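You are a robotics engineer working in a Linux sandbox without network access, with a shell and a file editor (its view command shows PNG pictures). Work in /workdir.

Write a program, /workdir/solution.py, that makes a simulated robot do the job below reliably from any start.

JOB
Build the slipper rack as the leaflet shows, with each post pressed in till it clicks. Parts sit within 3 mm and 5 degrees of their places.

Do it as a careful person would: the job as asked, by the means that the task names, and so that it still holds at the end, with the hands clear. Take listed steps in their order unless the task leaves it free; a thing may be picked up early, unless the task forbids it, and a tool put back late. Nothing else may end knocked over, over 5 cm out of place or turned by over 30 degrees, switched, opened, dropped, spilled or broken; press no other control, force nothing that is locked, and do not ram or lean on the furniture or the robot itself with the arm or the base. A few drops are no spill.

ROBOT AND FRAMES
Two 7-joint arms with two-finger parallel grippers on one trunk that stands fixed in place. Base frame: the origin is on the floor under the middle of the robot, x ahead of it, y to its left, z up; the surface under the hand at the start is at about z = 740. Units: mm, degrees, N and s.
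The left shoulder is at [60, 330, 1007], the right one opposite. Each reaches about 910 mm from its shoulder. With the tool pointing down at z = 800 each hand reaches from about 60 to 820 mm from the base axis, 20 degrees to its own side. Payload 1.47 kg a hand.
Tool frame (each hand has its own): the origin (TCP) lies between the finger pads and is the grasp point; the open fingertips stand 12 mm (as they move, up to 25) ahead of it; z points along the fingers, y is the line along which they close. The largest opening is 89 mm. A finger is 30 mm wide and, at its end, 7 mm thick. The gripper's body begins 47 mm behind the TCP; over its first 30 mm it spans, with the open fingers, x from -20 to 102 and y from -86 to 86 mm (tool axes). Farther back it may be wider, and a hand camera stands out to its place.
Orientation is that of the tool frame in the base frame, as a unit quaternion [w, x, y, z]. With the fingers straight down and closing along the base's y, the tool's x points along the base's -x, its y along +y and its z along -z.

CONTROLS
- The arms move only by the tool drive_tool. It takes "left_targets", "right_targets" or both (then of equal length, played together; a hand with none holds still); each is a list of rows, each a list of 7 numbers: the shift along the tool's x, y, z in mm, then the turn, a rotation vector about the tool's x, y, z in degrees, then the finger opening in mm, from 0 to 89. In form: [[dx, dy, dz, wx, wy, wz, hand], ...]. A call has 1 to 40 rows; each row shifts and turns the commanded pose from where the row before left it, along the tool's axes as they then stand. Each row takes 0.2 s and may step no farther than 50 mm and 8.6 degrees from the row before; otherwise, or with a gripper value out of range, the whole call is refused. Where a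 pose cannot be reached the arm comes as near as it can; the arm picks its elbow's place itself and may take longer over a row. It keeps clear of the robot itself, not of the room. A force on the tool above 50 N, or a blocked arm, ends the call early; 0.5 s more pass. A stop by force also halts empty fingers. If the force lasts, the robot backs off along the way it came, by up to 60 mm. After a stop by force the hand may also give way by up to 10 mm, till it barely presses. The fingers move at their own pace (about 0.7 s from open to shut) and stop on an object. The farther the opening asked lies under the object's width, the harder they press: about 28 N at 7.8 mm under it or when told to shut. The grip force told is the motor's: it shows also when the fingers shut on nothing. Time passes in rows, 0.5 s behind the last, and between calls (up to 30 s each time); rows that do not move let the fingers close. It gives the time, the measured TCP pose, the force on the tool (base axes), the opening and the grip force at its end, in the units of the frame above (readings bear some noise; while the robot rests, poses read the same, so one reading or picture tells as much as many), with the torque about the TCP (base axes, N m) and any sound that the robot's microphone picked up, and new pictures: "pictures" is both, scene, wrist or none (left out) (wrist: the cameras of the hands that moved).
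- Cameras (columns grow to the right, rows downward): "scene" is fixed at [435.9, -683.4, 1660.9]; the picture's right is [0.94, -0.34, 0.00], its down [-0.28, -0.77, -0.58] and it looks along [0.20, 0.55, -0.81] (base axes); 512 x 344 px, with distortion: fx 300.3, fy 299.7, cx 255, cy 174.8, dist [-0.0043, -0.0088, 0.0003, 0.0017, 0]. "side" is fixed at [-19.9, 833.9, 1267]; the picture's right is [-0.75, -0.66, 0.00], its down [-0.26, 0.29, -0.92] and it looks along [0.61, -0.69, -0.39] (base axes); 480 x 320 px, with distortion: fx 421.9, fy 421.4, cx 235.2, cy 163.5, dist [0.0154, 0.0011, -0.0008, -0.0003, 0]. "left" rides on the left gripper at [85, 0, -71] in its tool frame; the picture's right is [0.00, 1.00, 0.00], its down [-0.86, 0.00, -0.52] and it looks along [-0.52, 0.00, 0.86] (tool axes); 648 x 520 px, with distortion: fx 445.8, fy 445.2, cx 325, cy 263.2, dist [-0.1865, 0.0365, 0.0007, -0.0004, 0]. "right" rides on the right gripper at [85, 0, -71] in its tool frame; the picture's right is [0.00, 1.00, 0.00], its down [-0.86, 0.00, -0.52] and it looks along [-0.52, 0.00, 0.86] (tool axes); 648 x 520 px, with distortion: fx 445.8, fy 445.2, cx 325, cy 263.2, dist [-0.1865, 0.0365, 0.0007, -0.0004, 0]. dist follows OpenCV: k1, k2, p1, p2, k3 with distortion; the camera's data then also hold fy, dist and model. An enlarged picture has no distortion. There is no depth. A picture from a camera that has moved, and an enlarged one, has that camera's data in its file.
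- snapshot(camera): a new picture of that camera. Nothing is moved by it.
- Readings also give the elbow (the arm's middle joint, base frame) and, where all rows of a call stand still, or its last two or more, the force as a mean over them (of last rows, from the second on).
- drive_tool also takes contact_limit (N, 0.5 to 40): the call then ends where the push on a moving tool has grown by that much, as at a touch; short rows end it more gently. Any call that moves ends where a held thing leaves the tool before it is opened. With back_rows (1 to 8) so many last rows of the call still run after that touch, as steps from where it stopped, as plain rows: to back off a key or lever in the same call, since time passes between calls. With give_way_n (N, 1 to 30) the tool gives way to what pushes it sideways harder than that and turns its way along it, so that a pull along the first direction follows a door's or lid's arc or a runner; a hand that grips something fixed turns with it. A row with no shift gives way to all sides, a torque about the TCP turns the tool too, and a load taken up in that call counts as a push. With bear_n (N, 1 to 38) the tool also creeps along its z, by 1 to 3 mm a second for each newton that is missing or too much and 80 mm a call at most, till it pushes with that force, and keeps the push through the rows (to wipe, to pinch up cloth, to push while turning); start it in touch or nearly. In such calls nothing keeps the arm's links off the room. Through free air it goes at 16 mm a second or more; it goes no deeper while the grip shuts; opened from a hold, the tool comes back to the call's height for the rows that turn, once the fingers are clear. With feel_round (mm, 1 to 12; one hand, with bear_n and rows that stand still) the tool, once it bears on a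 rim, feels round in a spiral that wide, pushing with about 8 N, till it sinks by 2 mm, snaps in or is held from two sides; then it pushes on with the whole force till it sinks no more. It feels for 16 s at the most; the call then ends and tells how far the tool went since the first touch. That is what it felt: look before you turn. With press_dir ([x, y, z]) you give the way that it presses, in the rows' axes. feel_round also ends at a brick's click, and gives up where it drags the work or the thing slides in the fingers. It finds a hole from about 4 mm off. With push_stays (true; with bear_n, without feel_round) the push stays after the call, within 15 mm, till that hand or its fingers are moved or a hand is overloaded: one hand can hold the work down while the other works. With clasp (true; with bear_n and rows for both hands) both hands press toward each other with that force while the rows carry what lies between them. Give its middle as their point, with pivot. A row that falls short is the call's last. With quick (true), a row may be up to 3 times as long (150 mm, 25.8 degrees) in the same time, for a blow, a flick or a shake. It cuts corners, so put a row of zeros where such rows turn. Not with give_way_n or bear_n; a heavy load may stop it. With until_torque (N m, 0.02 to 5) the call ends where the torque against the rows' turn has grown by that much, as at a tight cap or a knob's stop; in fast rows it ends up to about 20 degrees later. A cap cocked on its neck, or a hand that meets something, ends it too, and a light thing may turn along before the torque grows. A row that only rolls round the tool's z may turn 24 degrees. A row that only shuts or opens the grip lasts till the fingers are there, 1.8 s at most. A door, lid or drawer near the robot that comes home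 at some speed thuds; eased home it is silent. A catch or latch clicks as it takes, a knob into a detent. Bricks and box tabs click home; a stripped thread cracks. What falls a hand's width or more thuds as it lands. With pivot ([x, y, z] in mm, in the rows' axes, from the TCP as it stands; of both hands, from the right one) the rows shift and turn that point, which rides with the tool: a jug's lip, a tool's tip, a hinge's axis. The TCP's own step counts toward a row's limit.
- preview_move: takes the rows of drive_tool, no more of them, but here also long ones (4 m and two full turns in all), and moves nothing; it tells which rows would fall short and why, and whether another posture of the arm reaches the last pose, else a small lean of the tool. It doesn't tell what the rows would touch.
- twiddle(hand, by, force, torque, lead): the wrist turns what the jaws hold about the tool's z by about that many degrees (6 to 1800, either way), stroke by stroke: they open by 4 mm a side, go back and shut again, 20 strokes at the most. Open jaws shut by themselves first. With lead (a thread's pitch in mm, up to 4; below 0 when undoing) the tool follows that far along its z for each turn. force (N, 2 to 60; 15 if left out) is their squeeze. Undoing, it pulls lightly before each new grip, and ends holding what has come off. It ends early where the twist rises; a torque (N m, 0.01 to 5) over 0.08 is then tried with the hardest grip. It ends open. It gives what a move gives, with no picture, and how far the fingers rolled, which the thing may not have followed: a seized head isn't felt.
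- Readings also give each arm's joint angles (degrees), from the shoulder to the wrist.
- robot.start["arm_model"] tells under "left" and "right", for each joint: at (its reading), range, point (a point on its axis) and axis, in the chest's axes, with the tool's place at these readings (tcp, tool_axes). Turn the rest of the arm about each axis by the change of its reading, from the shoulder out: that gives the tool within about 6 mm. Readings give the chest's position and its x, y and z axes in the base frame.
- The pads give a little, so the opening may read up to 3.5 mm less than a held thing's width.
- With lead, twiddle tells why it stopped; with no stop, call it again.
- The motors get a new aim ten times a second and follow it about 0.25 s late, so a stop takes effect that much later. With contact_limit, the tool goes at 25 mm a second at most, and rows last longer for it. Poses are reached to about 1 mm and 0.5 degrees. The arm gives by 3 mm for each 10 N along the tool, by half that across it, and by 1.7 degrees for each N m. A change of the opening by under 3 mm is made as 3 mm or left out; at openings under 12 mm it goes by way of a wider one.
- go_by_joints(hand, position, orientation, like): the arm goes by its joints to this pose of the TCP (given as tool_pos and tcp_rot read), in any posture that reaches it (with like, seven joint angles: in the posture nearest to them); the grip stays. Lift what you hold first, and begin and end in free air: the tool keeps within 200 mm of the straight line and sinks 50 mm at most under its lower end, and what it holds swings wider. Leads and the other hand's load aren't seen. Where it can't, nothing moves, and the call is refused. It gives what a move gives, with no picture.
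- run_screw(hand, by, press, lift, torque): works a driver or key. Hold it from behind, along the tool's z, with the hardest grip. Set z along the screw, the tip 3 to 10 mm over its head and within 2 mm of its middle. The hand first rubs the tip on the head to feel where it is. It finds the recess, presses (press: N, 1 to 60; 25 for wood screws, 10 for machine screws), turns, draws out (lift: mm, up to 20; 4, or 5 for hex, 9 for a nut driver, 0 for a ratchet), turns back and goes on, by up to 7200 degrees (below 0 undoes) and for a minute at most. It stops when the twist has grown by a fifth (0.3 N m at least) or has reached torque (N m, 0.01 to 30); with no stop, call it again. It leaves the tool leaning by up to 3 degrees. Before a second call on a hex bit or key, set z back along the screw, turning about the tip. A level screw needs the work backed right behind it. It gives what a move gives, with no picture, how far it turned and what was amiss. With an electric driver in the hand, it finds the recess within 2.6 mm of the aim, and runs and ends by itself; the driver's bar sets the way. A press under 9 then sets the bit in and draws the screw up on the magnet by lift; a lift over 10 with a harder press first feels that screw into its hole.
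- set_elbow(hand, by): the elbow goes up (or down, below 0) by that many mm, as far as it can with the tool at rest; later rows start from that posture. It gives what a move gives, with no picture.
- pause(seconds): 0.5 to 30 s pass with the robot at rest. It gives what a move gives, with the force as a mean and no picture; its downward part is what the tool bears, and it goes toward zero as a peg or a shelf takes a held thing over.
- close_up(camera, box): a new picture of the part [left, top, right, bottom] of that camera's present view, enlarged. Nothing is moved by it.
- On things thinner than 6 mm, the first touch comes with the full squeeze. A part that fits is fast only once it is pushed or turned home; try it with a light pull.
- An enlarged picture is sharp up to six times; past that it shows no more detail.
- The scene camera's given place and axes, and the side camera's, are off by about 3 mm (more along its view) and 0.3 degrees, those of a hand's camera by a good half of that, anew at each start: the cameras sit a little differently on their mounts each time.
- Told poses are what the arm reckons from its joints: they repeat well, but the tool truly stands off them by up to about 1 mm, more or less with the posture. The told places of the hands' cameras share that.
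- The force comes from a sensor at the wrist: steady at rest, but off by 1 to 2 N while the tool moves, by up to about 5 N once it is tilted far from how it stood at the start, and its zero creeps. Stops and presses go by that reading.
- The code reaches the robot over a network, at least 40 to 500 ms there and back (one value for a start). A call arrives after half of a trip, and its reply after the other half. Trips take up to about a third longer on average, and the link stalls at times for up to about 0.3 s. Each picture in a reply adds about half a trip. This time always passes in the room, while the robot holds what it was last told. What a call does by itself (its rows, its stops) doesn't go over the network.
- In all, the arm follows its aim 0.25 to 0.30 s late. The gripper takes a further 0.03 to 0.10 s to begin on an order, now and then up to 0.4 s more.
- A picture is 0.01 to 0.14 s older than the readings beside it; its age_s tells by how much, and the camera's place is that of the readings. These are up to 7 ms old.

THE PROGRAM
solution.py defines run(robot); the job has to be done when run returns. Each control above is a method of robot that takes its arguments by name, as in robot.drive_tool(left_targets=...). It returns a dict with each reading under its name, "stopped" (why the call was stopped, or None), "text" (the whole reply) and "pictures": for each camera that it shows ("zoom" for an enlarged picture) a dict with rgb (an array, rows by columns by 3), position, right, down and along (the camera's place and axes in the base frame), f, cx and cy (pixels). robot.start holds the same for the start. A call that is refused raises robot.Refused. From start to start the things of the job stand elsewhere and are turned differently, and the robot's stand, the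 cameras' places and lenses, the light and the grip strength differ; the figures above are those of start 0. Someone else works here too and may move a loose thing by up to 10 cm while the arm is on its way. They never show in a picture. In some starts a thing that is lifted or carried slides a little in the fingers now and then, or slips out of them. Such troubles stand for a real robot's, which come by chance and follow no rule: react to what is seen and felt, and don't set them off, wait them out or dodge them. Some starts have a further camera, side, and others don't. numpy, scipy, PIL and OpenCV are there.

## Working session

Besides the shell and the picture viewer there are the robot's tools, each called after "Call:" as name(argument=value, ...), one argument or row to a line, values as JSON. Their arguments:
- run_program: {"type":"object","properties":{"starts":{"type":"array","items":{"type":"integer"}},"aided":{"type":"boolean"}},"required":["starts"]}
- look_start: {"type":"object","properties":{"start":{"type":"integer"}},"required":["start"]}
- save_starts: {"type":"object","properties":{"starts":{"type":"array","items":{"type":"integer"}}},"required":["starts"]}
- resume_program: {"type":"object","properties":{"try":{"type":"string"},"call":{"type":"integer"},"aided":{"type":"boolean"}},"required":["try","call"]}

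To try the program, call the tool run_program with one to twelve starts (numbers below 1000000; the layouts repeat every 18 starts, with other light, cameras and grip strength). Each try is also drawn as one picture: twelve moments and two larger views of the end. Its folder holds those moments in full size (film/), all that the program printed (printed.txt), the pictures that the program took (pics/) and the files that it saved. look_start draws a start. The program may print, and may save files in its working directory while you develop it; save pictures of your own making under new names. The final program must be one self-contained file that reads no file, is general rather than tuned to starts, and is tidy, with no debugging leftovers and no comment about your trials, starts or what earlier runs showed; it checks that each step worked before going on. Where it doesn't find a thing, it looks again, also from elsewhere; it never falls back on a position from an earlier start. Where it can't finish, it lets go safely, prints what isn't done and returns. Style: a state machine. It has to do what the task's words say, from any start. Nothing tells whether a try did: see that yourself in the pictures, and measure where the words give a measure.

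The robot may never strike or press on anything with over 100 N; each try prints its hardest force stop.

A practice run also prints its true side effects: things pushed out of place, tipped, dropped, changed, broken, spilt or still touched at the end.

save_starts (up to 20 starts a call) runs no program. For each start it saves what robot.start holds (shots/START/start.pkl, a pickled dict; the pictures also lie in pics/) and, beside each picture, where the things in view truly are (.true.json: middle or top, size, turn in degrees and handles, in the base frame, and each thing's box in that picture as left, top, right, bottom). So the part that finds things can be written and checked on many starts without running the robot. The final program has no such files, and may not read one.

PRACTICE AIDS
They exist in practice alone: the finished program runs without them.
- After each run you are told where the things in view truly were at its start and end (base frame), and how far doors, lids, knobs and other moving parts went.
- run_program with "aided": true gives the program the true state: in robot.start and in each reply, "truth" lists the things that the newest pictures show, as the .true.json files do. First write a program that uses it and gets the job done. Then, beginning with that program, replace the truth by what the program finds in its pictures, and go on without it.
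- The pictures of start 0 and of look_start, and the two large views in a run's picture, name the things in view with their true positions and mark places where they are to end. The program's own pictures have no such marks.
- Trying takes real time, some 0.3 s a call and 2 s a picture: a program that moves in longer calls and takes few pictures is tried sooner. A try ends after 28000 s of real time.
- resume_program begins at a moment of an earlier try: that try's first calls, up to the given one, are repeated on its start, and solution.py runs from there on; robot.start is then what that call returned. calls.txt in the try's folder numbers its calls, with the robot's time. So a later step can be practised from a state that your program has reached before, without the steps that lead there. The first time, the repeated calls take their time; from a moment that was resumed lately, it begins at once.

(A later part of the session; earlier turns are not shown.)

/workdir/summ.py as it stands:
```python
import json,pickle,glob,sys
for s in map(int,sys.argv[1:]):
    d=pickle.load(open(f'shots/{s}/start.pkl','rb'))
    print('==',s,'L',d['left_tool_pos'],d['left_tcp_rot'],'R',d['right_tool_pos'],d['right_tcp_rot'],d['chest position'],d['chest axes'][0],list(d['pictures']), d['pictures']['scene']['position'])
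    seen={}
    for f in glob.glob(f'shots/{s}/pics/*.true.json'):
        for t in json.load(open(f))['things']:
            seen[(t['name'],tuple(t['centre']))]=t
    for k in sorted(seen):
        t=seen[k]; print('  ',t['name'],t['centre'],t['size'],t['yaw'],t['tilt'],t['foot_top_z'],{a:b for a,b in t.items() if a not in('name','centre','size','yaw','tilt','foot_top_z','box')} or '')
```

View /workdir/v/a.png

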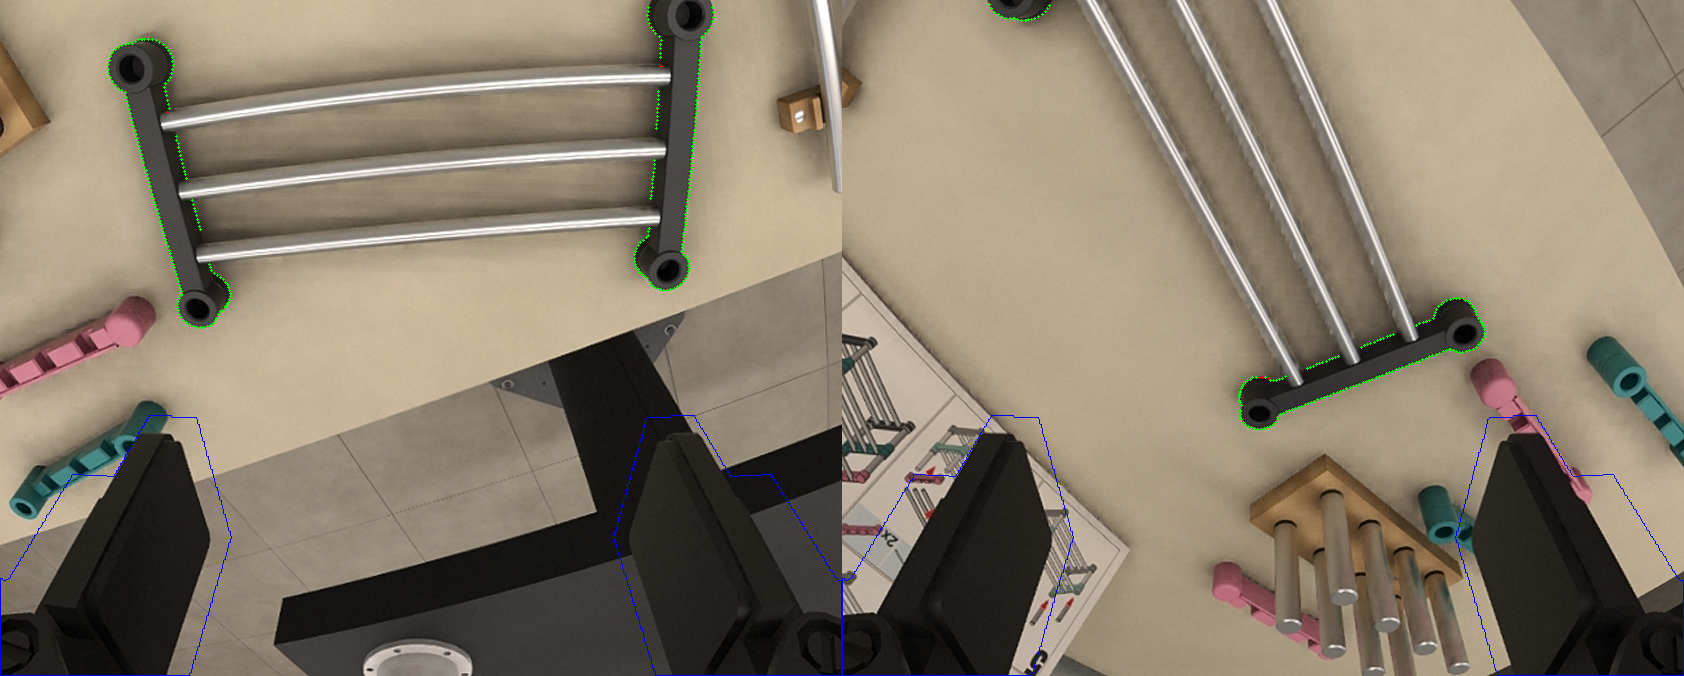

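```bash
cd /workdir; ls; wc -l src/*.py dev/*.py; cat src/a_geometry.py
```

```text
build.py
dev
mont.py
pics
runs
shots
solution.py
src
start0
summ.py
v
  209 src/a_geometry.py
   68 src/b_parts.py
  221 src/c_vision.py
   53 dev/lib0.py
   52 dev/lib1.py
   21 dev/off.py
  498 dev/sol.py
   10 dev/t1.py
   36 dev/tools.py
 1168 total
"""Builds the slipper rack in the leaflet's order.

The left hand sets posts and side pieces, the right hand lays rods. Parts are found by fitting
their outlines to the hand cameras' pictures; each joint is pressed until it clicks.
Units are mm, degrees and N, in the robot's base frame unless said otherwise.
"""
import itertools

import cv2
import numpy as np
from scipy.optimize import least_squares
from scipy.spatial.transform import Rotation

# ---------------------------------------------------------------------------------------------
# Geometry
# ---------------------------------------------------------------------------------------------

X, Y, Z = np.eye(3)


def turn(vector):
    return Rotation.from_rotvec(vector, degrees=True).as_matrix()


def turn_vector(matrix):
    return Rotation.from_matrix(matrix).as_rotvec(degrees=True)


def wrap(angle, period=360):
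    return (angle + period / 2) % period - period / 2


def direction(angle):
    return np.array([np.cos(np.radians(angle)), np.sin(np.radians(angle)), 0.0])


def bearing(vector):
    return np.degrees(np.arctan2(vector[1], vector[0]))


def length(vector):
    return np.linalg.norm(vector, axis=-1)


def unit(vector):
    return vector / np.maximum(length(vector), 1e-9)[..., None]


def angle_between(a, b):
    return np.degrees(np.arctan2(length(np.cross(a, b)), np.dot(a, b)))


def turn_onto(a, b):
    """The smallest turn that lays direction a onto direction b, as a rotation vector."""
    return unit(np.cross(a, b)) * angle_between(a, b)


class Pose:
    """A rigid transform; `pose @ other` chains poses or maps points."""

    def __init__(self, p=(0, 0, 0), R=np.eye(3)):
        self.p, self.R = np.array(p, float), R

    def __matmul__(self, other):
        if isinstance(other, Pose):
            return Pose(self.R @ other.p + self.p, self.R @ other.R)
        return np.asarray(other, float) @ self.R.T + self.p

    def inverse(self):
        return Pose(-self.R.T @ self.p, self.R.T)

    def shifted(self, shift):
        return Pose(self.p + shift, self.R)

    def changed(self, change):
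        """Shifted by change[:3] and turned about its origin by change[3:], in the outer axes."""
        return Pose(self.p + change[:3], turn(change[3:]) @ self.R)

    @property
    def yaw(self):
        return bearing(self.R[:, 0])


def level(p, yaw=0.0):
    return Pose(p, turn(yaw * Z))


def spread(low, high, spacing):
    """Points at the middles of equal stretches of about this spacing."""
    count = max(1, int(round((high - low) / spacing)))
    return low + (np.arange(count) + 0.5) * (high - low) / count


def span(half, spacing):
    return np.linspace(-half, half, int(np.ceil(2 * half / spacing)) + 1)


def grid(*axes):
    return np.stack(np.meshgrid(*axes, indexing="ij"), -1).reshape(-1, len(axes))


def slab(origin, rays, half):
    with np.errstate(divide="ignore", invalid="ignore"):
        a, b = (-half - origin) / rays, (half - origin) / rays
    return np.fmin(a, b), np.fmax(a, b)


class Box:
    def __init__(self, xs, ys, zs, colour=None):
        bounds = np.array([xs, ys, zs], float)
        self.pose, self.half = Pose(bounds.mean(1)), np.ptp(bounds, axis=1) / 2
        self.colour = colour

    def distance(self, points):
        over = np.abs(points - self.pose.p) - self.half
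        return length(np.maximum(over, 0)) + np.minimum(over.max(-1), 0)

    def entry(self, eye, rays):
        """How far each ray goes before it enters the solid; infinite where it misses."""
        near, far = slab(eye - self.pose.p, rays, self.half)
        near, far = near.max(1), far.min(1)
        return np.where((near < far) & (far > 0), near, np.inf)

    def edges(self, eye, spacing):
        """Points on the edges, with the edges' directions."""
        points, tangents = [], []
        for axis, half in enumerate(self.half):
            axes = [[-h, h] for h in self.half]
            axes[axis] = spread(-half, half, spacing)
            points.append(grid(*axes))
            tangents.append(np.tile(np.eye(3)[axis], (len(points[-1]), 1)))
        return self.pose @ np.vstack(points), np.vstack(tangents)

    def skin(self, spacing):
        points = grid(*(span(h, spacing) for h in self.half))
        return self.pose @ points[(np.abs(points) > self.half - 1e-6).any(1)]


class Cylinder:
    def __init__(self, start, end, radius, colour=None):
        start, end = np.array(start, float), np.array(end, float)
        self.pose = Pose((start + end) / 2, turn(turn_onto(Z, end - start)))
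        self.half, self.radius, self.colour = length(end - start) / 2, radius, colour

    def distance(self, points):
        local = (points - self.pose.p) @ self.pose.R
        side, end = length(local[..., :2]) - self.radius, np.abs(local[..., 2]) - self.half
        return np.hypot(np.maximum(side, 0), np.maximum(end, 0)) + np.minimum(np.maximum(side, end), 0)

    def entry(self, eye, rays):
        """How far each ray goes before it enters the solid; infinite where it misses."""
        eye, rays = (eye - self.pose.p) @ self.pose.R, rays @ self.pose.R
        a, b = (rays[:, :2] ** 2).sum(1) + 1e-12, rays[:, :2] @ eye[:2]
        square = b * b - a * (eye[:2] @ eye[:2] - self.radius ** 2)
        root = np.sqrt(np.maximum(square, 0))
        near, far = slab(eye[2], rays[:, 2], self.half)
        near, far = np.maximum(near, (-b - root) / a), np.minimum(far, (-b + root) / a)
        return np.where((near < far) & (far > 0), near, np.inf)

    def edges(self, eye, spacing):
        """Points on the rims and on the flanks as seen from the eye, with their directions."""
        eye = (eye - self.pose.p) @ self.pose.R
        angles = spread(0, 2 * np.pi, spacing / self.radius)
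        graze = np.arccos(min(1.0, self.radius / max(length(eye[:2]), 1e-6)))
        rims = grid(angles, [-self.half, self.half])
        flanks = grid(np.arctan2(eye[1], eye[0]) + np.array([-graze, graze]),
                      spread(-self.half, self.half, 2 * spacing))
        round_rims = np.c_[-np.sin(rims[:, 0]), np.cos(rims[:, 0]), np.zeros(len(rims))]
        tangents = np.vstack([round_rims, np.tile(Z, (len(flanks), 1))])
        return self.at(np.vstack([rims, flanks])), tangents @ self.pose.R.T

    def skin(self, spacing):
        return self.at(grid(np.radians(np.arange(0, 360, 45)), span(self.half, spacing)))

    def at(self, angle_and_height):
        angle, height = angle_and_height.T
        return self.pose @ np.c_[self.radius * np.cos(angle), self.radius * np.sin(angle), height]


class Shape:
    """A union of solids, in its own frame."""

    def __init__(self, name, solids):
        self.name, self.solids = name, solids
        self.skin = np.vstack([solid.skin(9.0) for solid in solids])

    def distance(self, points):
        return np.min([solid.distance(points) for solid in self.solids], axis=0)

    def entry(self, eye, rays):
        return np.min([solid.entry(eye, rays) for solid in self.solids], axis=0)


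class Body:
    """A shape at a pose."""

    def __init__(self, shape, pose):
        self.shape, self.pose = shape, pose

    def skin(self):
        return self.pose @ self.shape.skin

    def distance(self, points):
        return self.shape.distance(self.pose.inverse() @ points)

    def entry(self, eye, rays):
        return self.shape.entry(self.pose.inverse() @ eye, rays @ self.pose.R)
```

```bash
cd /workdir; cat src/b_parts.py; cat src/c_vision.py
```

```text
# ---------------------------------------------------------------------------------------------
# The parts. A part's z points up as it stands in the rack, and its x runs along its length.
# ---------------------------------------------------------------------------------------------

TABLE_Z = 740.0
HALF_LENGTH, HALF_WIDTH = 150.0, 75.0       # from the rack's middle to its posts
BOSS_RADIUS = 13.5
BASE_HEIGHT, BASE_ROD_HEIGHT = 26.0, 15.0
POST_LENGTH, PEG_LENGTH = 112.0, 17.0
TEAL_HEIGHT, BAR_HEIGHT = 42.0, 28.0
POST_IN_SIDE = 16.0                         # how deep a post's top sits in a side piece
ROD_HALF, ROD_RADIUS = 154.0, 6.5
ROD_IN_SIDE = 21.5                          # height of a rod's axis over a side piece's underside
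NOTCHES = (-40.0, 0.0, 40.0)
SIGNS = (-1, 1)


def upright(x, y, low, high, radius, colour):
    return Cylinder((x, y, low), (x, y, high), radius, colour)


def side_piece(colour, height):
    """Its origin is under its middle, and its notches open towards +y."""
    blocks = [(-64, -46.8), (-33.2, -6.8), (6.8, 33.2), (46.8, 64)]
    return Shape(colour, [upright(s * HALF_WIDTH, 0, 0, height, BOSS_RADIUS, colour) for s in SIGNS]
                 + [Box((-64, 64), (-8, -4.3), (2, BAR_HEIGHT), colour),
                    Box((-64, 64), (-8, 8), (2, ROD_IN_SIDE - ROD_RADIUS), colour)]
                 + [Box(xs, (-8, 8), (2, BAR_HEIGHT), colour) for xs in blocks])


CORNERS = [(sx * HALF_LENGTH, sy * HALF_WIDTH) for sx in SIGNS for sy in SIGNS]
BASE = Shape("base", [upright(x, y, 0, BASE_HEIGHT, BOSS_RADIUS, "black") for x, y in CORNERS]
             + [upright(x, y, 0, 8, 14.5, "black") for x, y in CORNERS]
             + [Box((s * HALF_LENGTH - 8, s * HALF_LENGTH + 8), (-64, 64), (6, 24), "black") for s in SIGNS]
             + [Cylinder((-142, y, BASE_ROD_HEIGHT), (142, y, BASE_ROD_HEIGHT), ROD_RADIUS, None) for y in NOTCHES])
POST = Shape("post", [upright(0, 0, 0, PEG_LENGTH, 7.0, "black"),
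                      upright(0, 0, PEG_LENGTH, PEG_LENGTH + 4, 9.5, "black"),
                      upright(0, 0, PEG_LENGTH + 4, POST_LENGTH, 9.5, "steel")])
ROD = Shape("rod", [Cylinder((-ROD_HALF, 0, 0), (ROD_HALF, 0, 0), ROD_RADIUS, "steel")])
TEAL, PINK = side_piece("teal", TEAL_HEIGHT), side_piece("pink", BAR_HEIGHT)

HOLDER = Shape("holder", [Box((-100, 100), (-42, 42), (0, 22), "wood")])
HOLDER_SLOTS = [(x, y, 3.0) for x in (-75, -25, 25, 75) for y in (-25, 25)]
CRADLE = Shape("cradle", [Box((s * 104 - 10, s * 104 + 10), (-125, 125), (0, 15), "wood") for s in SIGNS])
CRADLE_SLOTS = [(0.0, y, 22.0) for y in (-100, -60, -20, 20, 60, 100)]


def fingertip_reach(opening):
    """How far the fingertips stand ahead of the TCP."""
    return np.sqrt(55.0 ** 2 - (opening / 2 - 8.2) ** 2) - 29.6


def fingers(opening):
    tip, solids = fingertip_reach(opening), []
    for side in SIGNS:
        for out, zs in (((0, 7), (-17, 0)), ((0, 15), (-40, -17)), ((0, 27), (-52, -40)),
                        ((0, 42), (-62, -52)), ((0, 52), (-95, -62))):
            solids.append(Box((-16, 16), side * (opening / 2 + np.array(out)), tip + np.array(zs)))
    return solids


HAND_SOLIDS = [Box((-32, 32), (-53, 53), (-150, -44)),      # body
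               Box((-61, -30), (-20, 20), (-115, -76)),     # box on the body's back
               Box((73, 109), (-18, 18), (-97, -58)),       # camera
               Box((30, 85), (-6, 6), (-125, -85)),         # camera's strut
               Cylinder((0, 0, -295), (0, 0, -150), 46)]    # wrist


# ---------------------------------------------------------------------------------------------
# Seeing
# ---------------------------------------------------------------------------------------------

CAMERA_MOUNT = Pose((85, 0, -71), np.array([[0, 1, 0], [-0.8557, 0, -0.5175], [-0.5175, 0, 0.8557]]).T)

# For each colour: weights for red, green and blue (the table being 1, 1, 1), an offset, and the
# value of that sum above which a pixel has the colour.
COLOURS = {"black": ((-0.33, -0.34, -0.33), 1.0, 0.52),
           "teal": ((-1.0, 0.5, 0.5), 0.0, 0.16),
           "pink": ((0.5, -1.0, 0.5), 0.0, 0.14),
           "wood": ((1.0, 0.0, -1.0), 0.0, 0.16),
           "steel": ((-0.5, -0.5, 1.0), 0.0, 0.07)}


def table_colour(rgb):
    """The commonest colour among the picture's light, yellowish pixels."""
    pixels = cv2.blur(rgb.astype(np.float32), (5, 5))[::4, ::4].reshape(-1, 3) + 1
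    light = pixels.mean(1)
    tint = np.log(pixels[:, [0, 2]] / pixels[:, 1:2])
    beige = (light > 0.7 * np.percentile(light, 90)) & (np.abs(tint[:, 0] - 0.05) < 0.15) & (tint[:, 1] < -0.04)
    if beige.sum() < 50:
        return np.median(pixels, axis=0)
    pixels, tint = pixels[beige], tint[beige]
    return np.median(pixels[length(tint - np.median(tint, axis=0)) < 0.06], axis=0)


def sample(image, pixels):
    pixels = pixels.astype(np.float32)
    flat = pixels.reshape(-1, 2)
    width = 1024
    padded = np.zeros((-(-len(flat) // width) * width, 2), np.float32)
    padded[:len(flat)] = flat
    values = cv2.remap(image, padded.reshape(-1, width, 2), None, cv2.INTER_LINEAR, borderMode=cv2.BORDER_REPLICATE)
    return values.reshape(len(padded), -1)[:len(flat)].reshape(pixels.shape[:-1] + image.shape[2:])


class View:
    """A hand camera's picture, with the hand's pose and what the hand hides of it."""

    def __init__(self, picture, mount_error, opening):
        axes = np.array([picture[key] for key in ("right", "down", "along")], float).T
        self.told = Pose(picture["position"], Rotation.from_matrix(axes).as_matrix())
        self.camera = self.told @ mount_error
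        self.tool = self.told @ Pose(CAMERA_MOUNT.p, Rotation.from_matrix(CAMERA_MOUNT.R).as_matrix()).inverse()
        self.focal = np.array([picture["f"], picture.get("fy", picture["f"])])
        self.centre = np.array([picture["cx"], picture["cy"]])
        self.distortion = np.array(picture.get("dist", np.zeros(5)), float)
        self.rgb = picture["rgb"]
        self.size = np.array(self.rgb.shape[1::-1])
        self.image = self.rgb.astype(np.float32) / table_colour(self.rgb).astype(np.float32)
        self.hidden = self.hidden_by_fingers(opening)
        self.channels = {}

    def project(self, points, camera=None):
        local = (camera or self.camera).inverse() @ points
        x, y = np.clip(np.moveaxis(local[..., :2] / np.maximum(local[..., 2:], 1e-3), -1, 0), -1.6, 1.6)
        k1, k2, p1, p2, k3 = self.distortion
        r2 = x * x + y * y
        gain = 1 + r2 * (k1 + r2 * (k2 + r2 * k3))
        bent = np.stack([x * gain + 2 * p1 * x * y + p2 * (r2 + 2 * x * x),
                         y * gain + p1 * (r2 + 2 * y * y) + 2 * p2 * x * y], -1)
        return bent * self.focal + self.centre

    def rays(self, pixels):
        matrix = np.array([[self.focal[0], 0, self.centre[0]], [0, self.focal[1], self.centre[1]], [0, 0, 1]])
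        flat = cv2.undistortPointsIter(np.array(pixels, float).reshape(-1, 1, 2), matrix, self.distortion,
                                       None, None, (cv2.TERM_CRITERIA_COUNT, 12, 0)).reshape(-1, 2)
        return unit(np.c_[flat, np.ones(len(flat))]) @ self.camera.R.T

    def hidden_by_fingers(self, opening):
        mask = np.zeros(self.rgb.shape[:2], np.uint8)
        for solid in fingers(opening):
            corners = solid.pose @ grid(*([-h - 1.5, h + 1.5] for h in solid.half))
            cv2.fillConvexPoly(mask, cv2.convexHull(self.project(self.tool @ corners).astype(np.int32)), 1)
        return mask.astype(np.float32)

    def shows(self, pixels, margin=3):
        inside = ((pixels >= margin) & (pixels < self.size - 1 - margin)).all(-1)
        return inside & (sample(self.hidden, pixels) < 0.01)

    def unblocked(self, points, blockers):
        """Which points no body stands in front of."""
        rays, free = unit(points - self.camera.p), np.ones(len(points), bool)
        for body in blockers:
            free &= body.entry(self.camera.p, rays) > length(points - self.camera.p) - 2.0
        return free

    def channel(self, colour):
        """How much each pixel has of a colour; above 0 where it has that colour."""
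        if colour not in self.channels:
            weights, offset, threshold = COLOURS[colour]
            self.channels[colour] = self.image @ np.float32(weights) + np.float32(offset - threshold)
        return self.channels[colour]

    def outline(self, body, colour, blockers):
        """Visible points on the outline of a body's solids of one colour, with outward normals in the picture."""
        solids = [solid for solid in body.shape.solids if solid.colour == colour]
        eye = body.pose.inverse() @ self.camera.p
        spacing = np.clip(3.0 * length(eye) / self.focal[0], 0.8, 3.0)
        points, tangents = (np.vstack(part) for part in zip(*(solid.edges(eye, spacing) for solid in solids)))
        pixels = self.project(body.pose @ points)
        along = self.project(body.pose @ (points + 0.05 * tangents)) - pixels
        keep = self.shows(pixels) & (length(along) > 1e-4)
        points, pixels, normals = points[keep], pixels[keep], unit(along[keep])[:, ::-1] * (1, -1)
        if not len(points):
            return points, pixels, normals

        def covered(offset):
            rays = self.rays(pixels + offset * normals) @ body.pose.R
            return np.isfinite(np.min([solid.entry(eye, rays) for solid in solids], axis=0))

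        ahead, behind = covered(0.3), covered(-0.3)
        normals = normals * np.where(ahead, -1, 1)[:, None]
        keep = (ahead != behind) & ~covered(3.0) & self.shows(pixels + 4 * normals, 0)
        points, pixels, normals = points[keep], pixels[keep], normals[keep]
        keep = self.unblocked(body.pose @ points, [body, *blockers])
        return points[keep], pixels[keep], normals[keep]

    def nearest_edges(self, colour, pixels, normals, reach):
        """How far along each normal the colour ends, and whether it clearly does so."""
        steps = np.arange(-reach - 2, reach + 2.01, 0.5)
        path = pixels[:, None] + steps[:, None] * normals[:, None]
        profile = cv2.GaussianBlur(sample(self.channel(colour), path), (5, 1), 1.0)
        inner, outer = profile[:, :-8], profile[:, 8:]
        drop = profile[:, 2:-6] - profile[:, 6:-2]
        fitting = (inner > -0.02) & (outer < 0.6 * inner + 0.02) & self.shows(path[:, 8:], 0)
        best = np.argmax(drop * fitting * (1 - 0.4 * (steps[4:-4] / reach) ** 2), axis=1)
        best = np.clip(best, 1, drop.shape[1] - 2)
        rows = np.arange(len(best))
        before, peak, after = (drop[rows, best + k] for k in (-1, 0, 1))
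        fraction = np.clip(0.5 * (before - after) / np.minimum(before - 2 * peak + after, -1e-6), -1, 1)
        return steps[4:-4][best] + 0.5 * fraction, fitting[rows, best] & (peak > 0.035)


class Edges:
    """A body's outline in one view, matched to the picture's edges."""

    def __init__(self, view, body, colour, blockers, reach):
        self.view = view
        points, pixels, normals = view.outline(body, colour, blockers)
        self.expected = len(points)
        offsets, found = np.zeros(0), np.zeros(0, bool)
        if self.expected:
            offsets, found = view.nearest_edges(colour, pixels, normals, reach)
        self.points, self.normals = body.pose @ points[found], normals[found]
        self.pixels = pixels[found] + offsets[found, None] * self.normals

    def misses(self, motion, camera=None):
        """How far the edges lie outside the outline once the body has moved so, in pixels."""
        return ((self.pixels - self.view.project(motion @ self.points, camera)) * self.normals).sum(1)


def solve(misses, spreads):
    """The change that makes the misses least, given how far each of its numbers may be off (0: not at all)."""
    spreads = np.array(spreads, float)
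    free = spreads > 0

    def expand(scaled):
        change = np.zeros(len(spreads))
        change[free] = scaled * spreads[free]
        return change

    def cost(scaled):
        miss = misses(expand(scaled))
        return np.r_[np.sign(miss) * np.sqrt(np.log1p((miss / cost.scale) ** 2)), scaled]

    scaled = np.zeros(free.sum())
    for cost.scale in (3.0, 0.7):
        scaled = least_squares(cost, scaled, method="lm", max_nfev=40 * len(scaled)).x
    return expand(scaled)


class Fit:
    """The pose at which a group of bodies matches the views best.

    `parts` lists bodies in the group's frame, each with the colour to go by. `spreads` tells how far the
    group may be shifted and turned from `guess`, along and about the columns of `axes`.
    """

    def __init__(self, views, parts, guess, spreads, blockers=(), reach=10, axes=np.eye(3)):
        def placed(change):
            return guess.changed(np.r_[axes @ change[:3], axes @ change[3:6]])

        def misses(change):
            motion = placed(change) @ self.pose.inverse()
            return np.concatenate([edge.misses(motion) for edge in self.edges]) - change[6]

        self.pose, self.change = guess, np.zeros(7)
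        for search in (reach, reach / 2 + 1, 4, 3):
            bodies = [Body(body.shape, self.pose @ body.pose) for body, _ in parts]
            self.edges = [Edges(view, body, colour, [*bodies, *blockers], search) for view in views
                          for body, (_, colour) in zip(bodies, parts) if colour]
            self.change = solve(misses, [*spreads, 0.2])
            self.matched = int((np.abs(misses(self.change)) < 1.0).sum())
            self.pose = placed(self.change)
        self.share = self.matched / max(1, sum(edge.expected for edge in self.edges))

    def good(self, share=0.6, matched=40):
        return self.share >= share and self.matched >= matched


def calibrate(views, base):
    """The error of a hand camera's mount, from views of the base; also the share of edges that it explains."""
    def models(change):
        return Pose().changed(change[:6]), base.changed(change[6:12])

    def misses(change):
        mount, moved = models(change)
        return np.concatenate([edge.misses(moved @ pose.inverse(), edge.view.told @ mount) for edge in edges]) - change[12]

    change = np.zeros(13)
    for search in (10, 6, 4, 3):
        mount, pose = models(change)
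        for view in views:
            view.camera = view.told @ mount
        edges = [Edges(view, Body(BASE, pose), "black", (), search) for view in views]
        change = solve(misses, [0.6, 0.6, 0.6, 0.05, 0.05, 0.05, 5, 5, 0.1, 0, 0, 2, 0.2])
    return models(change)[0], (np.abs(misses(change)) < 1.5).sum() / max(1, sum(edge.expected for edge in edges))
```

```bash
cd /workdir; cat dev/lib1.py; cat dev/off.py; cat build.py; cat dev/t1.py; cat solution.py | tail -80
```

```text
import numpy as np, cv2, pickle
from scipy.spatial.transform import Rotation
def rot(v): return Rotation.from_rotvec(v,degrees=True).as_matrix()
def rotvec(R): return Rotation.from_matrix(R).as_rotvec(degrees=True)
def wrap(a): return (a+180)%360-180
def planar(a): return np.array([np.cos(np.radians(a)),np.sin(np.radians(a)),0.])
def bearing(v): return np.degrees(np.arctan2(v[1],v[0]))
UP=np.array([0,0,1.]);FLIP=np.diag([1.,-1,-1])
def tool_frame(heading,lean=0,toward=None):
    toward=heading if toward is None else toward
    return rot(lean*planar(toward-90))@rot(heading*UP)@FLIP
def split(R):
    ax=np.cross(-UP,R[:,2]);n=np.linalg.norm(ax)
    lean=ax/max(n,1e-9)*np.degrees(np.arctan2(n,-R[2,2]))
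    return bearing((rot(-lean)@R)[:,0]),lean
class Arm:
    def __init__(s,robot,side):
        s.robot=robot;s.side=side;s.sign=1 if side=='left' else -1;s.shoulder=np.array([60,330*s.sign,1007.]);s.upd(robot.start);s.grip=89
    def upd(s,r):
        s.r=r;q=r[s.side+'_tcp_rot']
        s.p=np.array(r[s.side+'_tool_pos']);s.R=Rotation.from_quat([*q[1:],q[0]]).as_matrix();s.q=np.array(r[s.side+'_joint angles'])
        return r
    def rows(s,way,step=40):
        p0=s.p;h0,l0=split(s.R);rad=bearing(p0-s.shoulder)
        h0=rad+s.sign*s.q[6]+wrap(h0-rad-s.sign*s.q[6]);out=[];pc,Rc=s.p,s.R
        for p1,R1 in way:
            p1=np.array(p1,float);h1,l1=split(R1);rad=bearing(p1-s.shoulder);h1=rad+wrap(h1-rad)
            n=max(1,int(np.ceil(max(np.linalg.norm(p1-p0)/step,np.hypot(h1-h0,np.linalg.norm(l1-l0))/8))))
            for i in range(1,n+1):
                t=i/n;p=p0+t*(p1-p0);R=rot(l0+t*(l1-l0))@rot((h0+t*(h1-h0))*UP)@FLIP
                out.append([*(Rc.T@(p-pc)).tolist(),*rotvec(Rc.T@R).tolist(),s.grip]);pc,Rc=p,R
            p0,h0,l0=p1,h1,l1
        return out
    def path(s,way,grip=None,step=40,**k):
        if grip is not None:s.grip=grip
        rows=s.rows(way,step)
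        while rows:
            kk=dict(k)
            if len(rows)>40:kk.pop('pictures',None)
            r=s.raw(rows[:40],**kk);rows=rows[40:]
            if r['stopped']:break
        return r
    def go(s,p,R=None,**k): return s.path([(p,s.R if R is None else R)],**k)
    def raw(s,rows,**k): return s.upd(s.robot.drive_tool(**{s.side+'_targets':rows},**k))
    def jaws(s,w,**k):
        s.grip=w;return s.raw([[0]*6+[w]],**k)
LOG=open('log.txt','w')
def log(*a): print(*a,file=LOG,flush=True)
def show(a,tag=''):
    r=a.r;s=a.side
    extra=[l for l in r['text'].split('\n') if not l.startswith(('left_','right_','chest','t:','left joints','right joints'))]
    log(tag,'t',r.get('t'),a.p.round(1).tolist(),'F',r[s+'_contact_force'],'T',r[s+'_torque'],'w',r[s+'_gripper_width'],r[s+'_grasp_force'],'q',a.q.round().astype(int).tolist(),'el',int(r[s+'_elbow'][2]),r['stopped'] or '',extra or '')
import sys,pickle,json,glob,subprocess,time
sys.path.insert(0,'/workdir/dev')
open('/workdir/dev/sol.py','w').write(''.join(open(f).read() for f in sorted(glob.glob('/workdir/src/*.py'))))
from sol import *
np.set_printoptions(precision=2,suppress=True,linewidth=160)
def truth(s):
    seen={}
    for f in glob.glob(f'/workdir/shots/{s%18}/pics/*.true.json'):
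        for t in json.load(open(f))['things']: seen[(t['name'],tuple(t['centre']))]=t
    out={}
    for k in sorted(seen): out.setdefault(k[0].split()[0] if 'side' in k[0] else k[0].split()[1],[]).append(seen[k])
    return out
def draw(view,edges=(),sc=2,mask=True):
    im=cv2.resize(view.rgb[:,:,::-1],None,fx=sc,fy=sc,interpolation=cv2.INTER_CUBIC)
    if mask:
        cs,_=cv2.findContours(cv2.resize(view.hidden,None,fx=sc,fy=sc).astype(np.uint8),cv2.RETR_LIST,cv2.CHAIN_APPROX_SIMPLE);cv2.drawContours(im,cs,-1,(255,0,0),1)
    for e in edges:
        if e.view is not view: continue
        m=e.misses(Pose())
        for p,mm in zip(e.pixels,m): cv2.circle(im,tuple(((p+.5)*sc-.5).round().astype(int)),1,(0,255,0) if abs(mm)<1 else (0,0,255),-1)
    return im
import glob,sys
src=''.join(open(f).read() for f in sorted(glob.glob('/workdir/src/*.py')))
open('/workdir/dev/sol.py','w').write(src)
extra=''.join('\n\n'+open(f).read() for f in sys.argv[1:])
open('/workdir/solution.py','w').write(src.rstrip()+'\n'+extra)
from off import *
for s in(0,5,7,8,9,12,15,17):
    d=pickle.load(open(f'runs/008_start{s}/views.pkl','rb'));T=truth(s)['base'][0]
    b=level([*T['centre'][:2],740],T['yaw'])
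    for side in('left','right'):
        vs=[View(v[5],Pose(),v[4]) for v in d if v[0]=='cal' and v[1]==side]
        t=time.time();m,share=calibrate(vs,b);t=time.time()-t
        fs=[Fit([v],[(Body(BASE,Pose()),'black')],b,[5,5,2,0,0,2]) for v in vs]
        print(s,side,m.p,turn_vector(m.R),'share %.2f t %.1f'%(share,t),*[f.change[[0,1,2,5,6]] for f in fs],np.array([f.share for f in fs]))
        if s==7 and side=='left': cv2.imwrite('v/a.png',np.hstack([draw(v,f.edges,1.3) for v,f in list(zip(vs,fs))[:2]]))
import numpy as np, cv2, pickle
from scipy.spatial.transform import Rotation
def rot(v): return Rotation.from_rotvec(v,degrees=True).as_matrix()
def rotvec(R): return Rotation.from_matrix(R).as_rotvec(degrees=True)
def wrap(a): return (a+180)%360-180
def planar(a): return np.array([np.cos(np.radians(a)),np.sin(np.radians(a)),0.])
def bearing(v): return np.degrees(np.arctan2(v[1],v[0]))
UP=np.array([0,0,1.]);FLIP=np.diag([1.,-1,-1])
def tool_frame(heading,lean=0,toward=None):
    toward=heading if toward is None else toward
    return rot(lean*planar(toward-90))@rot(heading*UP)@FLIP
def split(R):
    ax=np.cross(-UP,R[:,2]);n=np.linalg.norm(ax)
    lean=ax/max(n,1e-9)*np.degrees(np.arctan2(n,-R[2,2]))
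    return bearing((rot(-lean)@R)[:,0]),lean
class Arm:
    def __init__(s,robot,side):
        s.robot=robot;s.side=side;s.sign=1 if side=='left' else -1;s.shoulder=np.array([60,330*s.sign,1007.]);s.upd(robot.start);s.grip=89
    def upd(s,r):
        s.r=r;q=r[s.side+'_tcp_rot']
        s.p=np.array(r[s.side+'_tool_pos']);s.R=Rotation.from_quat([*q[1:],q[0]]).as_matrix();s.q=np.array(r[s.side+'_joint angles'])
        return r
    def rows(s,way,step=40):
        p0=s.p;h0,l0=split(s.R);rad=bearing(p0-s.shoulder)
        h0=rad+s.sign*s.q[6]+wrap(h0-rad-s.sign*s.q[6]);out=[];pc,Rc=s.p,s.R
        for p1,R1 in way:
            p1=np.array(p1,float);h1,l1=split(R1);rad=bearing(p1-s.shoulder);h1=rad+wrap(h1-rad)
            n=max(1,int(np.ceil(max(np.linalg.norm(p1-p0)/step,np.hypot(h1-h0,np.linalg.norm(l1-l0))/8))))
            for i in range(1,n+1):
                t=i/n;p=p0+t*(p1-p0);R=rot(l0+t*(l1-l0))@rot((h0+t*(h1-h0))*UP)@FLIP
                out.append([*(Rc.T@(p-pc)).tolist(),*rotvec(Rc.T@R).tolist(),s.grip]);pc,Rc=p,R
            p0,h0,l0=p1,h1,l1
        return out
    def path(s,way,grip=None,step=40,**k):
        if grip is not None:s.grip=grip
        rows=s.rows(way,step)
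        while rows:
            kk=dict(k)
            if len(rows)>40:kk.pop('pictures',None)
            r=s.raw(rows[:40],**kk);rows=rows[40:]
            if r['stopped']:break
        return r
    def go(s,p,R=None,**k): return s.path([(p,s.R if R is None else R)],**k)
    def raw(s,rows,**k): return s.upd(s.robot.drive_tool(**{s.side+'_targets':rows},**k))
    def jaws(s,w,**k):
        s.grip=w;return s.raw([[0]*6+[w]],**k)
LOG=open('log.txt','w')
def log(*a): print(*a,file=LOG,flush=True)
def show(a,tag=''):
    r=a.r;s=a.side
    extra=[l for l in r['text'].split('\n') if not l.startswith(('left_','right_','chest','t:','left joints','right joints'))]
    log(tag,'t',r.get('t'),a.p.round(1).tolist(),'F',r[s+'_contact_force'],'T',r[s+'_torque'],'w',r[s+'_gripper_width'],r[s+'_grasp_force'],'q',a.q.round().astype(int).tolist(),'el',int(r[s+'_elbow'][2]),r['stopped'] or '',extra or '')
def run(robot):
    R=Arm(robot,'right');L=Arm(robot,'left')
    T=robot.start['truth'];data=[]
    def snap(a,tag):
        r=a.raw([[0]*6+[a.grip]]*2,pictures='wrist');data.append((tag,a.side,a.p,a.R,r[a.side+'_gripper_width'],r['pictures'][a.side]));show(a,tag)
    def down(a,c):
        Rm=tool_frame(0,31);a.go(np.array(c)-Rm@[85,0,-71],Rm);snap(a,'survey')
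    down(R,[580,-320,1260])
    down(L,[560,110,1260]);down(L,[560,470,1260]);down(L,[790,430,1200])
    b=np.array([t for t in T if t['name']=='rack base'][0]['centre'])
    for a,o in((L,R),(R,L)):
        o.go([330,500*o.sign,1120],tool_frame(0))
        v=(b-a.shoulder)[:2];d=np.linalg.norm(v);p=a.shoulder[:2]+v*min(1,600/d)
        for h in(0,-110,110):
            a.go([*p,1020],tool_frame(bearing(v)+h));snap(a,'cal')
        a.go([*(p-v/d*60),1040],tool_frame(bearing(v),35));snap(a,'cal')
    pickle.dump(data,open('views.pkl','wb'))
```

View /workdir/start0/pics/000_scene.png

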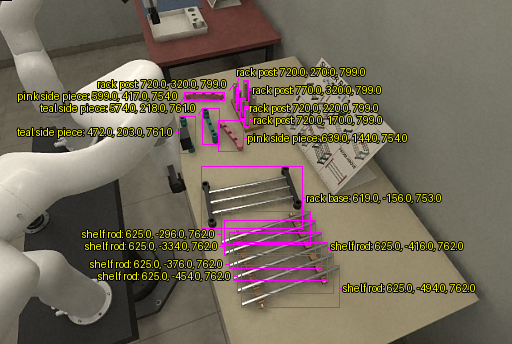

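```bash
cd /workdir; ls runs/008_start0 runs/008_start0/pics; python summ.py 0 7; cat mont.py; nproc
```

```text
runs/008_start0:
calls.txt
film
film.png
log.txt
pics
printed.txt
solution.py
views.pkl

runs/008_start0/pics:
000_left.json
000_left.png
000_right.json
000_right.png
000_scene.json
000_scene.png
000_side.json
000_side.png
003_right.json
003_right.png
006_left.json
006_left.png
008_left.json
008_left.png
011_left.json
011_left.png
016_left.json
016_left.png
018_left.json
018_left.png
022_left.json
022_left.png
025_left.json
025_left.png
029_right.json
029_right.png
031_right.json
031_right.png
035_right.json
035_right.png
038_right.json
038_right.png
== 0 L [479.9, 630.1, 1040.4] [0.001, -0.001, 1.0, -0.001] R [403.2, -227.7, 1088.4] [0.0, 0.0, 1.0, 0.001] [-0.1, 0.1, 1006.8] [1.0, 0.0004, 0.0] ['scene', 'right', 'left', 'side'] [ 435.9 -683.4 1660.9]
   pink side piece [599.0, 417.0, 754.0] [27.0, 177.0, 28.0] -111.0 0 [740.0, 768.0] 
   pink side piece [639.0, 144.0, 754.0] [27.0, 177.0, 28.0] -167.0 0 [740.0, 768.0] 
   rack base [619.0, -156.0, 753.0] [329.0, 179.0, 26.0] 173.0 0 [740.0, 766.0] 
   rack post [720.0, 170.0, 799.0] [19.0, 19.0, 112.0] -90.0 0 [743.0, 855.0] 
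   rack post [720.0, 220.0, 799.0] [19.0, 19.0, 112.0] -90.0 0 [743.0, 855.0] 
   rack post [720.0, 270.0, 799.0] [19.0, 19.0, 112.0] -90.0 0 [743.0, 855.0] 
   rack post [720.0, 320.0, 799.0] [19.0, 19.0, 112.0] -90.0 0 [743.0, 855.0] 
   rack post [770.0, 320.0, 799.0] [19.0, 19.0, 112.0] -90.0 0 [743.0, 855.0] 
   shelf rod [625.0, -494.0, 762.0] [13.0, 13.0, 308.0] 90.0 90 [755.0, 770.0] 
   shelf rod [625.0, -454.0, 762.0] [13.0, 13.0, 308.0] 90.0 90 [755.0, 770.0] 
   shelf rod [625.0, -416.0, 762.0] [13.0, 13.0, 308.0] 90.0 90 [755.0, 770.0] 
   shelf rod [625.0, -376.0, 762.0] [13.0, 13.0, 308.0] 90.0 90 [755.0, 770.0] 
   shelf rod [625.0, -334.0, 762.0] [13.0, 13.0, 308.0] 90.0 90 [755.0, 770.0] 
   shelf rod [625.0, -296.0, 762.0] [13.0, 13.0, 308.0] 90.0 90 [755.0, 770.0] 
   teal side piece [472.0, 203.0, 761.0] [27.0, 177.0, 42.0] 179.0 0 [740.0, 782.0] 
   teal side piece [574.0, 218.0, 761.0] [27.0, 177.0, 42.0] 0.0 0 [740.0, 782.0] 
== 7 L [440.5, 320.2, 1011.4] [-0.001, 0.002, 1.0, 0.004] R [449.1, -111.5, 988.8] [0.0, -0.001, 1.0, 0.0] [-0.1, -0.1, 1006.9] [1.0, 0.0004, 0.0] ['scene', 'right', 'left', 'side'] [ 548.3  870.8 1508.8]
   pink side piece [569.0, 397.0, 754.0] [27.0, 177.0, 28.0] -2.0 0 [740.0, 768.0] 
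   pink side piece [866.0, 420.0, 754.0] [27.0, 177.0, 28.0] 0.0 0 [740.0, 768.0] 
   rack base [581.0, 98.0, 753.0] [329.0, 179.0, 26.0] -109.0 0 [740.0, 766.0] 
   rack post [720.0, 320.0, 799.0] [19.0, 19.0, 112.0] -90.0 0 [743.0, 855.0] 
   rack post [720.0, 370.0, 799.0] [19.0, 19.0, 112.0] -90.0 0 [743.0, 855.0] 
   rack post [720.0, 420.0, 799.0] [19.0, 19.0, 112.0] -90.0 0 [743.0, 855.0] 
   rack post [720.0, 470.0, 799.0] [19.0, 19.0, 112.0] -90.0 0 [743.0, 855.0] 
   rack post [770.0, 470.0, 799.0] [19.0, 19.0, 112.0] -90.0 0 [743.0, 855.0] 
   shelf rod [625.0, -344.0, 762.0] [13.0, 13.0, 308.0] 90.0 90 [755.0, 770.0] 
   shelf rod [625.0, -304.0, 762.0] [13.0, 13.0, 308.0] 90.0 90 [755.0, 770.0] 
   shelf rod [625.0, -266.0, 762.0] [13.0, 13.0, 308.0] 90.0 90 [755.0, 770.0] 
   shelf rod [625.0, -226.0, 762.0] [13.0, 13.0, 308.0] 90.0 90 [755.0, 770.0] 
   shelf rod [625.0, -184.0, 762.0] [13.0, 13.0, 308.0] 90.0 90 [755.0, 770.0] 
   shelf rod [625.0, -146.0, 762.0] [13.0, 13.0, 308.0] 90.0 90 [755.0, 770.0] 
   teal side piece [478.0, 446.0, 761.0] [27.0, 177.0, 42.0] 7.0 0 [740.0, 782.0] 
   teal side piece [663.0, 474.0, 761.0] [27.0, 177.0, 42.0] -175.0 0 [740.0, 782.0] 
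import cv2,sys,numpy as np
# mont.py out cols scale files...
out,cols,sc=sys.argv[1],int(sys.argv[2]),float(sys.argv[3])
ims=[]
for f in sys.argv[4:]:
    i=cv2.imread(f); i=cv2.resize(i,(int(648*sc),int(520*sc)),interpolation=cv2.INTER_AREA)
    cv2.putText(i,f.split('/')[-1][:-4],(3,14),0,.45,(0,255,255),1); ims.append(i)
while len(ims)%cols: ims.append(ims[0]*0)
cv2.imwrite(out,np.vstack([np.hstack(ims[i:i+cols]) for i in range(0,len(ims),cols)]))
2
```

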